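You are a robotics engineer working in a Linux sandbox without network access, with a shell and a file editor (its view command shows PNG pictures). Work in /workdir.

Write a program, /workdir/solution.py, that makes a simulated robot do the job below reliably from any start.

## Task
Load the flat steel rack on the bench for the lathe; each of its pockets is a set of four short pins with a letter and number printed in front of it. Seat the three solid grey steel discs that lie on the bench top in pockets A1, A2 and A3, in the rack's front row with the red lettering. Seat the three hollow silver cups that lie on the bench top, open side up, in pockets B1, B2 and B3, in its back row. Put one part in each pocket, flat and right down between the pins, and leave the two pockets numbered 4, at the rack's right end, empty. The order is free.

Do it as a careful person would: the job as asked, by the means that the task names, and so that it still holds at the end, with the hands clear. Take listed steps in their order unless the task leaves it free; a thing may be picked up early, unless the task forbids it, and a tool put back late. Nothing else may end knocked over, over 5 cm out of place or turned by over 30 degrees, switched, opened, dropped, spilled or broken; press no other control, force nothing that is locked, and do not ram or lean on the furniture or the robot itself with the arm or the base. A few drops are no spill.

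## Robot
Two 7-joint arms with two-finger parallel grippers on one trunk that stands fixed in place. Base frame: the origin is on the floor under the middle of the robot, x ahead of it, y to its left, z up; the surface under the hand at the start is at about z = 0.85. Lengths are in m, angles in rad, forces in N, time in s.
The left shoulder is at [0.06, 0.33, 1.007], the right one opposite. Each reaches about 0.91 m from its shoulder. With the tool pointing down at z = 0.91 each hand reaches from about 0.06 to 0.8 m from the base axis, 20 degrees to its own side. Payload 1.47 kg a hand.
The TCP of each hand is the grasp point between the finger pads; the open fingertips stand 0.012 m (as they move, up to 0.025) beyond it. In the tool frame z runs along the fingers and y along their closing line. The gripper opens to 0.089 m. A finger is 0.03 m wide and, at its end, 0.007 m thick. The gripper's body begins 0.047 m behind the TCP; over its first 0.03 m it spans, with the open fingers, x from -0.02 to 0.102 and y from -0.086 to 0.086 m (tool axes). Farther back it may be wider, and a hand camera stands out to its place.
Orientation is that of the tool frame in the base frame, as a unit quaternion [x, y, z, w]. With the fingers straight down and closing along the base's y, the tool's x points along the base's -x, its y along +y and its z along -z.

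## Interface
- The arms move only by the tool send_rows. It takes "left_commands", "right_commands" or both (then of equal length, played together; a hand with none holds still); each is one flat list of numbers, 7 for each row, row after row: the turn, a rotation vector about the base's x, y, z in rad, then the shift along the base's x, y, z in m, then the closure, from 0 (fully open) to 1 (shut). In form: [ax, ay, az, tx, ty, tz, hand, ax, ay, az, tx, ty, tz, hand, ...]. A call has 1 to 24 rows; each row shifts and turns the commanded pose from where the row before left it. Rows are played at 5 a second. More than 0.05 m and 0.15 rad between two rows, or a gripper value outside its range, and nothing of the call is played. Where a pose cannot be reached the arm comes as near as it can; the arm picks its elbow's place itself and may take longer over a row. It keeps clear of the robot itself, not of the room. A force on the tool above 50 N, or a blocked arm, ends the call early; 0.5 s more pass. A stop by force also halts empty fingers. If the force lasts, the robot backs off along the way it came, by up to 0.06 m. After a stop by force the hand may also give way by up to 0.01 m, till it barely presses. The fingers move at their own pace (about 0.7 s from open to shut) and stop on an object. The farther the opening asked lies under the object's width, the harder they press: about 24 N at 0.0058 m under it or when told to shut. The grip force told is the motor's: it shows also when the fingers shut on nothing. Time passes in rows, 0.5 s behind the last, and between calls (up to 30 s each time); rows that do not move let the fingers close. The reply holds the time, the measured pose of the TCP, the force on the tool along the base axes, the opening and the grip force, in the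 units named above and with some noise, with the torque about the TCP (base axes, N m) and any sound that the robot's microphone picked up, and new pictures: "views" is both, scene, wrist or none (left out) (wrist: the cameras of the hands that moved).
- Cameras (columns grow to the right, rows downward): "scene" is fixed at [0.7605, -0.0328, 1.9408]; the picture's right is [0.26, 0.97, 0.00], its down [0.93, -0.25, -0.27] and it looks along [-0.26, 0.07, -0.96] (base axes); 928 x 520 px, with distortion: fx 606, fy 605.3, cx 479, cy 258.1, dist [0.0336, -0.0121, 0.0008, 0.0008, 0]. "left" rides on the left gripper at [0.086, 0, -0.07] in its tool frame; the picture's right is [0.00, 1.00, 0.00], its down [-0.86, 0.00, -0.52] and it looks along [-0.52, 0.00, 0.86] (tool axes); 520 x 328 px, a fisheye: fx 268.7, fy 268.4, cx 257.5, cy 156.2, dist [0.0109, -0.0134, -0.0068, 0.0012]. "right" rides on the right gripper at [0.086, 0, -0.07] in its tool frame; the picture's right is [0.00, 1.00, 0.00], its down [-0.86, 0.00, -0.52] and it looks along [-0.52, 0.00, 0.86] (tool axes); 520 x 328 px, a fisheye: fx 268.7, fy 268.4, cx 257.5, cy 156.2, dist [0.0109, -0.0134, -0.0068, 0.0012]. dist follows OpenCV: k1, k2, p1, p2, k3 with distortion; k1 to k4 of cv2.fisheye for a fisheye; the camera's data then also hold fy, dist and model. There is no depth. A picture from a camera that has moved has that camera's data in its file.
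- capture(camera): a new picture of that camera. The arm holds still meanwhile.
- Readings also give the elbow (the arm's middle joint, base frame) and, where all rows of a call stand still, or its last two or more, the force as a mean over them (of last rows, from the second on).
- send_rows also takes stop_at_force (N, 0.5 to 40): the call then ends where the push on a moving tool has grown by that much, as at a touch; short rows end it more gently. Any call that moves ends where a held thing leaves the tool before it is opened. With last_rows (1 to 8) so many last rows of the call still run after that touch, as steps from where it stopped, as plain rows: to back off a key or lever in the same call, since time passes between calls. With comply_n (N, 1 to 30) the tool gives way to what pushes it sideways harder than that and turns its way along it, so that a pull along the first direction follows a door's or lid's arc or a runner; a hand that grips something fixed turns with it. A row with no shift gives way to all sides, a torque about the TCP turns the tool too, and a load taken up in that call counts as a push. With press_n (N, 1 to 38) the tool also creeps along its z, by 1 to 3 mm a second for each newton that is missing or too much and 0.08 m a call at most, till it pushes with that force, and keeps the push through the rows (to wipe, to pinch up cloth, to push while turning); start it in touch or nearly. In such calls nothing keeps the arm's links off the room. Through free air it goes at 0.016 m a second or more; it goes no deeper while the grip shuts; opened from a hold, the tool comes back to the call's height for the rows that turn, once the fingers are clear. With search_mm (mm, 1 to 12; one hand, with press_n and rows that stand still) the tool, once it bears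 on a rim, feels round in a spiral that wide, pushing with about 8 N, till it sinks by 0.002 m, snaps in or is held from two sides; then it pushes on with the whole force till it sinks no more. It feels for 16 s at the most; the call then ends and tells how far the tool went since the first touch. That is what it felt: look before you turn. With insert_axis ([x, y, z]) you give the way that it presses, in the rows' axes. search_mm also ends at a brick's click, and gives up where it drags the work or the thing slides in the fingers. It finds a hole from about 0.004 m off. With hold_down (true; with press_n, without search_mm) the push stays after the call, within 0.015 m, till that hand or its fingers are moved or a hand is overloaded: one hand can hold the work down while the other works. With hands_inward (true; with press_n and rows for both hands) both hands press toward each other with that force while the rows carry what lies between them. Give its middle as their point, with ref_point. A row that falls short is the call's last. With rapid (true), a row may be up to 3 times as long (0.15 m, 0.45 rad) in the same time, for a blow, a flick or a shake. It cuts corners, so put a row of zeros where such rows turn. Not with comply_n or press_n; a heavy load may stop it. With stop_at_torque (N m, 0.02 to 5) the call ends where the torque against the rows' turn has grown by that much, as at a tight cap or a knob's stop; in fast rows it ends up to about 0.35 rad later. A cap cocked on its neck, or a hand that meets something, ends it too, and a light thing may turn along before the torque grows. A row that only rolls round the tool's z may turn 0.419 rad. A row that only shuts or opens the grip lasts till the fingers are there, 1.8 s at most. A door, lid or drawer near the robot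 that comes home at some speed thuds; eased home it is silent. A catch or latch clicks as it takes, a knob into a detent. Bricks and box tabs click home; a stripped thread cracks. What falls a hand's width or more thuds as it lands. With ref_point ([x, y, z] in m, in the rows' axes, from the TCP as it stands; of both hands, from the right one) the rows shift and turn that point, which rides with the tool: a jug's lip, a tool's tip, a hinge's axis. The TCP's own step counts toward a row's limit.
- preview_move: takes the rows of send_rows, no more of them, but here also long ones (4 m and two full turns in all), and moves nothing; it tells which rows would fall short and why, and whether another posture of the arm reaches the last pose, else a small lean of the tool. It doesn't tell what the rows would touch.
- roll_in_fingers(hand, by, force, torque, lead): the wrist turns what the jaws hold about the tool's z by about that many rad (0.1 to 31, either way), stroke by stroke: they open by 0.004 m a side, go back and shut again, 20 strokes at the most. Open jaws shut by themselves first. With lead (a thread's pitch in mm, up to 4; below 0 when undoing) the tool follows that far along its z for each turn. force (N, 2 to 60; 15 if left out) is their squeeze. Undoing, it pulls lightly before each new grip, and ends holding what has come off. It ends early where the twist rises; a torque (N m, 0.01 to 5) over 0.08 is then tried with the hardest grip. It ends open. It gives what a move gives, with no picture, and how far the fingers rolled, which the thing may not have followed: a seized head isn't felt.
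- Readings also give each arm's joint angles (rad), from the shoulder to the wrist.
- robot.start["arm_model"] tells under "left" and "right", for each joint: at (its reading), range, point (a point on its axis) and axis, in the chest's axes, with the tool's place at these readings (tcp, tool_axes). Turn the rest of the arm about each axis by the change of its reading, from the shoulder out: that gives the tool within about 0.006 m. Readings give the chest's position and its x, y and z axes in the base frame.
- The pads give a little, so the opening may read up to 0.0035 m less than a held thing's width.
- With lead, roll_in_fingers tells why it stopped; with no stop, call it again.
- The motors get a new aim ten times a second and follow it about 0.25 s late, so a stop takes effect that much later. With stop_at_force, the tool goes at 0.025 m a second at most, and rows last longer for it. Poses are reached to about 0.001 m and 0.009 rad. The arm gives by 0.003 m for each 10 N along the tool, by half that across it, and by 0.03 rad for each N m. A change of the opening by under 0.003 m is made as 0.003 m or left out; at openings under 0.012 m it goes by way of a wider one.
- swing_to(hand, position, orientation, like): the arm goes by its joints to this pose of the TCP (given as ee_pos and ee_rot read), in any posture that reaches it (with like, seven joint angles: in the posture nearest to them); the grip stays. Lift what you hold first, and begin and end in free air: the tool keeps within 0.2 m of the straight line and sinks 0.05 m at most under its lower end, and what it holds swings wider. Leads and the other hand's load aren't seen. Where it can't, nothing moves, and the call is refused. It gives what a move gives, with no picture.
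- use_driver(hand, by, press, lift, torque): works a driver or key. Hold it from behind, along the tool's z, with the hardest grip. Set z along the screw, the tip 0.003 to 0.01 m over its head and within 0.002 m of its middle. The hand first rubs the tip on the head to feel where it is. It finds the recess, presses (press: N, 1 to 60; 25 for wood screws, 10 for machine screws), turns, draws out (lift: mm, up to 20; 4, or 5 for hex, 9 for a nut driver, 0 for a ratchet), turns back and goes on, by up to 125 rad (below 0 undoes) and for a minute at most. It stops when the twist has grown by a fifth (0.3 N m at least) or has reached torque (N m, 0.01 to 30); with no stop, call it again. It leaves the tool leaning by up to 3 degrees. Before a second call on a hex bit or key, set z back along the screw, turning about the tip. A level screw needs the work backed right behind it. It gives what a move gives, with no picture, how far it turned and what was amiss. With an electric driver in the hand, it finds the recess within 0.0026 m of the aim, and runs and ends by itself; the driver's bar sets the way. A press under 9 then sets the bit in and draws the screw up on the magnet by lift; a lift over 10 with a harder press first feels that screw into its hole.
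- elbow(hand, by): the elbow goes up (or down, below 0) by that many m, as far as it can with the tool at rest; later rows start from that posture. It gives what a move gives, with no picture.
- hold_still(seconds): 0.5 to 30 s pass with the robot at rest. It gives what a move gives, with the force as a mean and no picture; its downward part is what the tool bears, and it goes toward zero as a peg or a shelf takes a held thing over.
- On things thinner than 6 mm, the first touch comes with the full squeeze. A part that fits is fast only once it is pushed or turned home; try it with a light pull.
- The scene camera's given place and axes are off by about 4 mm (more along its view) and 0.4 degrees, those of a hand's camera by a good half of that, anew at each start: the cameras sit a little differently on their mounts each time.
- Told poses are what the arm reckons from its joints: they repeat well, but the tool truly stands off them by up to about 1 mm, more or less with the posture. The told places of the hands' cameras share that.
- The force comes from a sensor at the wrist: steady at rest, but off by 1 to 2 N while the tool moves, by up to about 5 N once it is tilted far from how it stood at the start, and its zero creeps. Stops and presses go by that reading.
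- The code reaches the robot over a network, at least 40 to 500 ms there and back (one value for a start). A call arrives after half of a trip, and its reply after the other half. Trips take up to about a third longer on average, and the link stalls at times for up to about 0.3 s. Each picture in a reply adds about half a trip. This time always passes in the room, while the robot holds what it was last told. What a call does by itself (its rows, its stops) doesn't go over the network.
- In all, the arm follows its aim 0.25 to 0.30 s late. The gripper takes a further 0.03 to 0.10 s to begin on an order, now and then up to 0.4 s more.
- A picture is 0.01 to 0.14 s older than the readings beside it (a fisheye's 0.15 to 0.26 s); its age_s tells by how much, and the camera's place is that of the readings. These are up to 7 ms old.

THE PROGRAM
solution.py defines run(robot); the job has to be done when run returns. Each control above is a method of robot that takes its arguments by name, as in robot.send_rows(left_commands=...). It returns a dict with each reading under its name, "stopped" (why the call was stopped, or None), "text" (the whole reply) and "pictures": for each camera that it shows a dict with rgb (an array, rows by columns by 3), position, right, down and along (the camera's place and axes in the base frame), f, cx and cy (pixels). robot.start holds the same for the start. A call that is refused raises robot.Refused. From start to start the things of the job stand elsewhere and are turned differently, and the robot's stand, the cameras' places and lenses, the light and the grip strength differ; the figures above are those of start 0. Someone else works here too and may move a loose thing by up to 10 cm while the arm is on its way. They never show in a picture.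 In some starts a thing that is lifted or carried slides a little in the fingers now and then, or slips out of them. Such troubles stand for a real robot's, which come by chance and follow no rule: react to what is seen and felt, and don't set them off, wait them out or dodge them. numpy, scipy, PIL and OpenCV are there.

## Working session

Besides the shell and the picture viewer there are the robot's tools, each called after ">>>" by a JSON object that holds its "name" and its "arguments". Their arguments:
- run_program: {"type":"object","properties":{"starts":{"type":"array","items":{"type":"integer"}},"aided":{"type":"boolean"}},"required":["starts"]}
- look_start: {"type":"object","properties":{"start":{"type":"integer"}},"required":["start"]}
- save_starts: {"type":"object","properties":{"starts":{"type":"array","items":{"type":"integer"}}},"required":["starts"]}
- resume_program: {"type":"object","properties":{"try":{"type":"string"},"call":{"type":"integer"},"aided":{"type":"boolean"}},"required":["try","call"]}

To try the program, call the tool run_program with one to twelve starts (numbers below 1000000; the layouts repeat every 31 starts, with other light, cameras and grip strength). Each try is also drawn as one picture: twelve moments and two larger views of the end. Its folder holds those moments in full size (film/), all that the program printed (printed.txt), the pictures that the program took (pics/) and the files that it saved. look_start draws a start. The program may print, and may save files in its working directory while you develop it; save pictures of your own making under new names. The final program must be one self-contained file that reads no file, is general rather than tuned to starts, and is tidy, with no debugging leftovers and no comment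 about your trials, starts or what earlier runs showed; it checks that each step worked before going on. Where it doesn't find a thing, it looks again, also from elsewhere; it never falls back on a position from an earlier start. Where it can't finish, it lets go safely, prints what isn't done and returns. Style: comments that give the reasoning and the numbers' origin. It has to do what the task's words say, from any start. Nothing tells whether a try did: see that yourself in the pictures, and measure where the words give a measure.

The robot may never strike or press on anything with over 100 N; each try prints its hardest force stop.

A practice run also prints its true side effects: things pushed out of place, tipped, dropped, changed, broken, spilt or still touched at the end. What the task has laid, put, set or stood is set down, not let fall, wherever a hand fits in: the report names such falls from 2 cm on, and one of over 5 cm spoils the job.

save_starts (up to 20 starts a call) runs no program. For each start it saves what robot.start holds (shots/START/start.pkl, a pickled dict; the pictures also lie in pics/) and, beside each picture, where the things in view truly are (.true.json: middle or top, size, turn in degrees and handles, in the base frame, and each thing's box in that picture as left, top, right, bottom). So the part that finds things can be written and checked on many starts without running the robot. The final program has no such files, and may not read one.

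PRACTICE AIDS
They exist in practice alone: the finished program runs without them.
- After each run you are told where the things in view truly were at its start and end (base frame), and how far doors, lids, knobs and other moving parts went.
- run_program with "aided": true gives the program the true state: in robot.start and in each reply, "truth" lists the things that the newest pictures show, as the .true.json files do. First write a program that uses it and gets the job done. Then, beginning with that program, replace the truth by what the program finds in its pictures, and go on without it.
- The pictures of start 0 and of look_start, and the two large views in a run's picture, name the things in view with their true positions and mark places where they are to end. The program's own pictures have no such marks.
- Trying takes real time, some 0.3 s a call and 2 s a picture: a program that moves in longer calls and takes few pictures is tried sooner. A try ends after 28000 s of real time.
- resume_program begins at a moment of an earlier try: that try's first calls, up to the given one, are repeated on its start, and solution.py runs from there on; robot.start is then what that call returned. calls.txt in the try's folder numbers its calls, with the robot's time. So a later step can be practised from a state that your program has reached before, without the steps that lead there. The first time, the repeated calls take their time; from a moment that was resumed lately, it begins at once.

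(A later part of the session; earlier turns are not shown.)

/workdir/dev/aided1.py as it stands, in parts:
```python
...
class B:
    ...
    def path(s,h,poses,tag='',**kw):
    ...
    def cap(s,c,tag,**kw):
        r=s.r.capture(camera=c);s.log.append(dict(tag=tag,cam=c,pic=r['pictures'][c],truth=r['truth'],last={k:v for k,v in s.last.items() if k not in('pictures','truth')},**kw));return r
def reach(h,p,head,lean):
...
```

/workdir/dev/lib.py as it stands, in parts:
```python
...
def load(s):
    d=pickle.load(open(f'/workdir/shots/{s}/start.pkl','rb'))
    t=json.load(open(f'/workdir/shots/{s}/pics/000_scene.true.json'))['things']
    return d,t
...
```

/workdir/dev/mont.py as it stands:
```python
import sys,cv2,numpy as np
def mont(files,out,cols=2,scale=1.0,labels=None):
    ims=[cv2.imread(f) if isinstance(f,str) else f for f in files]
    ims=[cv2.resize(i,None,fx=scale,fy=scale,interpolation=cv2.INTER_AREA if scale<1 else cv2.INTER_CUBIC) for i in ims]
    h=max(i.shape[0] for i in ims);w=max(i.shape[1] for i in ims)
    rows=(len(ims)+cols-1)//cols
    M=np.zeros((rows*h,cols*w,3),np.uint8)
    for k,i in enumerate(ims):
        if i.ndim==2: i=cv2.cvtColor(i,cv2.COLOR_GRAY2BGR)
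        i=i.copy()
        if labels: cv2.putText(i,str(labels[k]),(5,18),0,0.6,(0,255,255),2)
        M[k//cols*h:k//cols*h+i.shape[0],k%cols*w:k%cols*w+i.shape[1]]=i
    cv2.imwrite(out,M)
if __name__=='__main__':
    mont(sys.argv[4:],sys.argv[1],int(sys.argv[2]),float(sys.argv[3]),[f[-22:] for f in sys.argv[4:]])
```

View /workdir/dev/m.png

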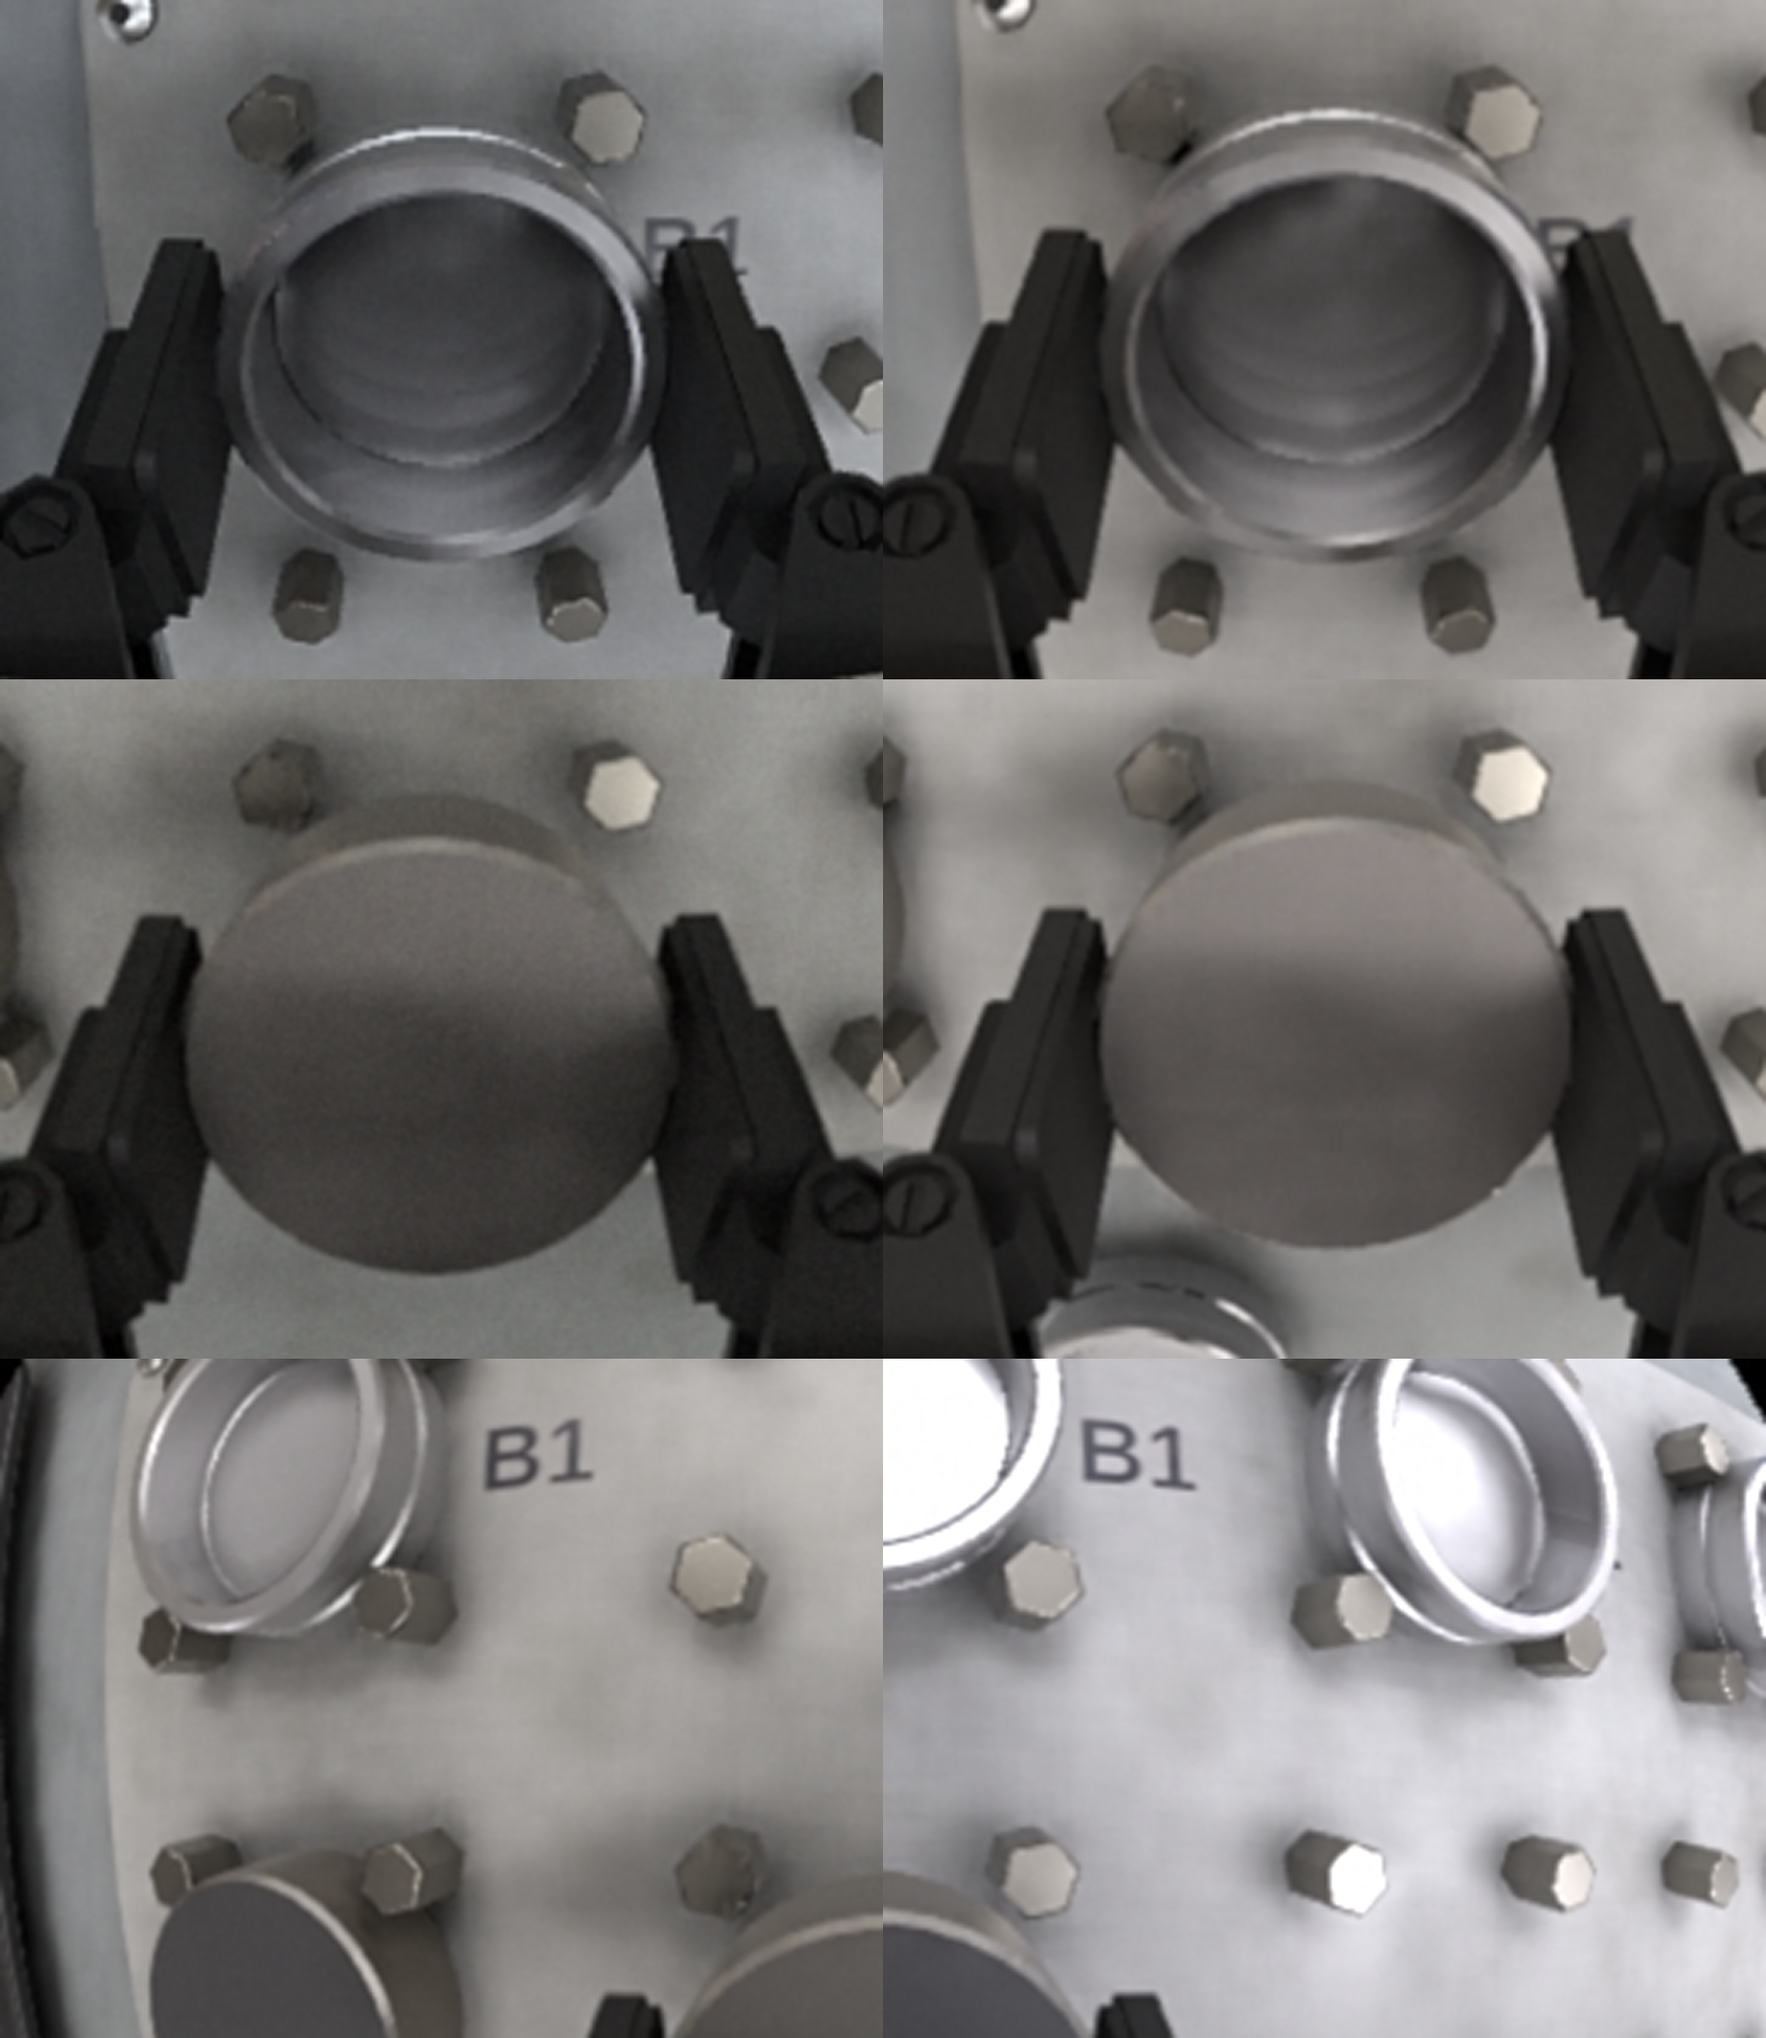

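```bash
cd /workdir; cat > dev/vis.py <<'E'
import cv2
import numpy as np
from scipy.spatial.transform import Rotation as Rot
UP=np.array([0,0,1.])
BENCH_Z=0.85;PLATE_Z=0.862
class View:
    def __init__(self, pic):
        self.pic=pic
        self.origin=np.array(pic['position'],float)
        self.axes=Rot.from_matrix([pic['right'],pic['down'],pic['along']]).as_matrix()
        self.rgb=np.asarray(pic['rgb'],np.float32)
        smooth=cv2.GaussianBlur(self.rgb,(0,0),0.7)
        self.gx=cv2.Sobel(smooth,-1,1,0)/8;self.gy=cv2.Sobel(smooth,-1,0,1)/8
        self.grain=float(np.median(np.sqrt((self.gx**2+self.gy**2).sum(-1))))
    def project(self,P):
        p=self.pic;k=p['dist']
        x,y,z=np.moveaxis((np.asarray(P)-self.origin)@self.axes.T,-1,0)
        if p['model']=='fisheye':
            r=np.hypot(x,y)+1e-12;a=np.minimum(np.arctan2(r,z),1.35);a2=a*a
            g=a*(1+a2*(k[0]+a2*(k[1]+a2*(k[2]+a2*k[3]))))/r
            u,v=g*x,g*y
        else:
            x,y=np.clip(x/np.maximum(z,1e-3),-1.5,1.5),np.clip(y/np.maximum(z,1e-3),-1.5,1.5)
            r2=x*x+y*y;g=1+r2*(k[0]+r2*(k[1]+r2*k[4]))
            u=x*g+2*k[2]*x*y+k[3]*(r2+2*x*x);v=y*g+k[2]*(r2+2*y*y)+2*k[3]*x*y
        return np.stack([p['f']*u+p['cx'],p['fy']*v+p['cy']],-1)
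    def inside(self,px,m=2):
        h,w=self.rgb.shape[:2]
        return (px[...,0]>m)&(px[...,0]<w-1-m)&(px[...,1]>m)&(px[...,1]<h-1-m)
    def normals(self,P,T):
        px=self.project(P);t=self.project(P+1e-4*T)-px
        t/=np.linalg.norm(t,axis=-1,keepdims=True)+1e-12
        return px,np.stack([-t[...,1],t[...,0]],-1)
    def slopes(self,px,n):
        gx,gy=sample(self.gx,px),sample(self.gy,px)
        nx,ny=n[...,:1],n[...,1:]
        return ((gx*nx+gy*ny)**2).sum(-1),((gy*nx-gx*ny)**2).sum(-1)
    def match(self,P,T):
        px,n=self.normals(P,T);a,b=self.slopes(px,n)
        return (a-b)/(a+b+(2*self.grain)**2)*self.inside(px)
def sample(img,px):
    return cv2.remap(img,px.astype(np.float32),None,cv2.INTER_LINEAR,borderMode=cv2.BORDER_REPLICATE)
def fit(views,outline,x0,prior,sigma,reaches,dbg=None):
    """outline(x0,view) -> function x -> (P,T)"""
    x=np.array(x0,float);sigma=np.array(sigma,float)
    for reach in reaches:
        steps=np.arange(-reach-1,reach+1.01,0.5);sets=[]
        for v in views:
            f=outline(x,v);P,T=f(x);px,n=v.normals(P,T)
            line=px[:,None]+steps[:,None]*n[:,None]
            a,b=v.slopes(line,n[:,None]);e=np.sqrt(a)
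            peak=(e[:,1:-1]>=e[:,:-2])&(e[:,1:-1]>e[:,2:])&(a>2*b)[:,1:-1]
            s=peak*np.sqrt(e[:,1:-1])*np.exp(-0.5*(steps[1:-1]/reach)**2)
            k=s.argmax(1)+1;i=np.arange(len(k))
            lo,mid,hi=e[i,k-1],e[i,k],e[i,k+1]
            off=steps[k]+0.25*(hi-lo)/np.maximum(2*mid-lo-hi,1e-6)
            ok=(s.max(1)>0)&v.inside(px,reach+1)
            w=ok*mid**2/(mid**2+(3*v.grain)**2)
            sets.append((v,f,px+np.where(ok,off,0)[:,None]*n,n,w,v.inside(px)))
        def res(x): return np.concatenate([((v.project(f(x)[0])-q)*n).sum(1) for v,f,q,n,_,_ in sets])
        w0=np.concatenate([s[4] for s in sets])
        r=res(x);J=np.column_stack([(res(x+d)-r)/d.sum() for d in np.eye(len(x))*1e-5])
        dx=np.zeros(len(x))
        for _ in range(5):
            w=w0/(1+((r+J@dx)/(0.3*reach))**2)**2/4
            H=J.T@(w[:,None]*J)+np.diag(sigma**-2)
            dx=-np.linalg.solve(H,J.T@(w*r)+(x-prior)/sigma**2)
        x+=dx;r=r+J@dx
    seen=np.concatenate([s[5] for s in sets])
    if dbg is not None: dbg.update(r=r,w=w0,sets=sets,cov=np.linalg.inv(H))
    return x,float((w0*(np.abs(r)<1)).sum()/max(seen.sum(),1))
E
cat > dev/geom.py <<'E'
import sys,pickle; sys.path.insert(0,'dev')
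from vis import *
from mont import mont
POCK=np.array([[-0.165+0.11*i,v,0] for v in(-0.05,0.05) for i in range(4)])
DIAG=np.tile(np.radians([45,135,225,315]),8)
def dirs(a): return np.stack([np.cos(a),np.sin(a),0*a],-1)
def rack_edges(g,eye):
    off,ap,h,L,W=g
    c=np.repeat(POCK,4,0)+off*dirs(DIAG)
    a=DIAG[:,None]+np.arange(6)*np.pi/3
    n=dirs(a);t=dirs(a+np.pi/2);mid=c[:,None]+ap*n
    return c,n,t,mid
def outline_g(x0,v):
    def pose(x): return np.array(x[:3]),Rot.from_rotvec([x[3],x[4],0]).as_matrix()@Rot.from_rotvec([0,0,x[5]]).as_matrix()
    o,R=pose(x0);eye=(v.origin-o)@R
    c,n,t,mid=rack_edges(x0[6:],eye)
    facing=((eye-mid)*n).sum(-1)>0
    sil=facing!=np.roll(facing,-1,1)
    steep=np.linalg.norm((eye-c)[:,:2],axis=1)/eye[2]
    def f(x):
        o,R=pose(x);off,ap,h,L,W=x[6:]
        c,n,t,mid=rack_edges(x[6:],eye)
        P=[];T=[]
        for s in(-0.25,0.25):
            P.append((mid+s*ap*t+(~facing)[...,None]*h*UP).reshape(-1,3));T.append(t.reshape(-1,3))
        for s in(0.3,0.7):
            m=sil&(steep>0.25)[:,None]
            P.append((mid+ap*0.57735*t+s*h*UP)[m]);T.append(np.tile(UP,(m.sum(),1)))
        s=np.linspace(-0.95,0.95,20)
        for sg in(-1,1):
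            P.append(np.c_[s*L,0*s+sg*W,0*s]);T.append(np.tile([1.,0,0],(20,1)))
            P.append(np.c_[0*s+sg*L,s*W,0*s][::2]);T.append(np.tile([0,1.,0],(10,1)))
        return np.concatenate(P)@R.T+o,np.concatenate(T)@R.T
    return f
L=pickle.load(open('runs/003_start5/log.pkl','rb'))
ims=[]
np.set_printoptions(precision=2,suppress=True,linewidth=200)
for e in L[1:10]:
    v=View(e['pictures']['right'])
    x0=np.array([0.715,-0.1,0.862,0,0,-np.pi/2,0.038,0.006,0.017,0.228,0.104])
    d={}
    x,q=fit([v],outline_g,x0,x0,[.005,.005,.005,.01,.01,.01,1e-6,1e-6,1e-6,1e-6,1e-6],[6,5,4,3,2],d)
    x,q=fit([v],outline_g,x,x0,[.005,.005,.005,.01,.01,.01,1e-3,1e-3,4e-3,2e-3,2e-3],[3,3,2,2,1.5,1.5],d)
    print((x[:6]-x0[:6])*1000,x[6:]*1000,round(q,2),round(v.grain,2))
    im=cv2.resize(e['pictures']['right']['rgb'][:,:,::-1],None,fx=3,fy=3,interpolation=cv2.INTER_CUBIC)
    for p in v.project(outline_g(x,v)(x)[0]): cv2.circle(im,(int(p[0]*3+1.5),int(p[1]*3+1.5)),1,(0,0,255),-1)
    ims.append(im)
mont([ims[5],ims[7]],'dev/m.png',1)
E
python3 dev/geom.py
```

```text
[ 0.62 -0.62  2.12  1.71 -1.   -0.71] [ 37.98   5.87  16.31 228.14 103.63] 0.8 2.75
[ 0.86 -0.39  1.56  2.   -0.87  0.24] [ 38.01   5.9   16.75 228.17 103.61] 0.79 2.48
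[ 0.73 -0.45  1.15  0.16 -1.59 -0.24] [ 37.97   5.84  16.63 228.12 104.57] 0.7 2.55
[ 0.07 -1.1   1.33  2.12  0.84 -0.13] [ 38.     5.87  16.94 228.23 104.53] 0.65 2.46
[ 0.11 -0.74  1.07  1.37  0.3   0.17] [ 38.03   5.89  16.94 228.1  104.65] 0.67 2.18
[ 0.07 -0.46  2.38  2.08  2.66  0.11] [ 38.05   5.91  16.97 228.13 103.42] 0.77 2.1
[-0.06 -0.31  0.89  1.03  1.48 -0.05] [ 37.99   5.9   16.94 228.05 103.46] 0.81 2.14
[ 0.93 -0.32  3.9   2.62 -0.84 -0.63] [ 37.98   5.89  16.76 228.23 103.37] 0.79 2.5
[-0.42 -1.39  3.04  1.46 -0.16 -4.28] [ 38.02   5.9   17.11 227.95 103.5 ] 0.65 2.45
```

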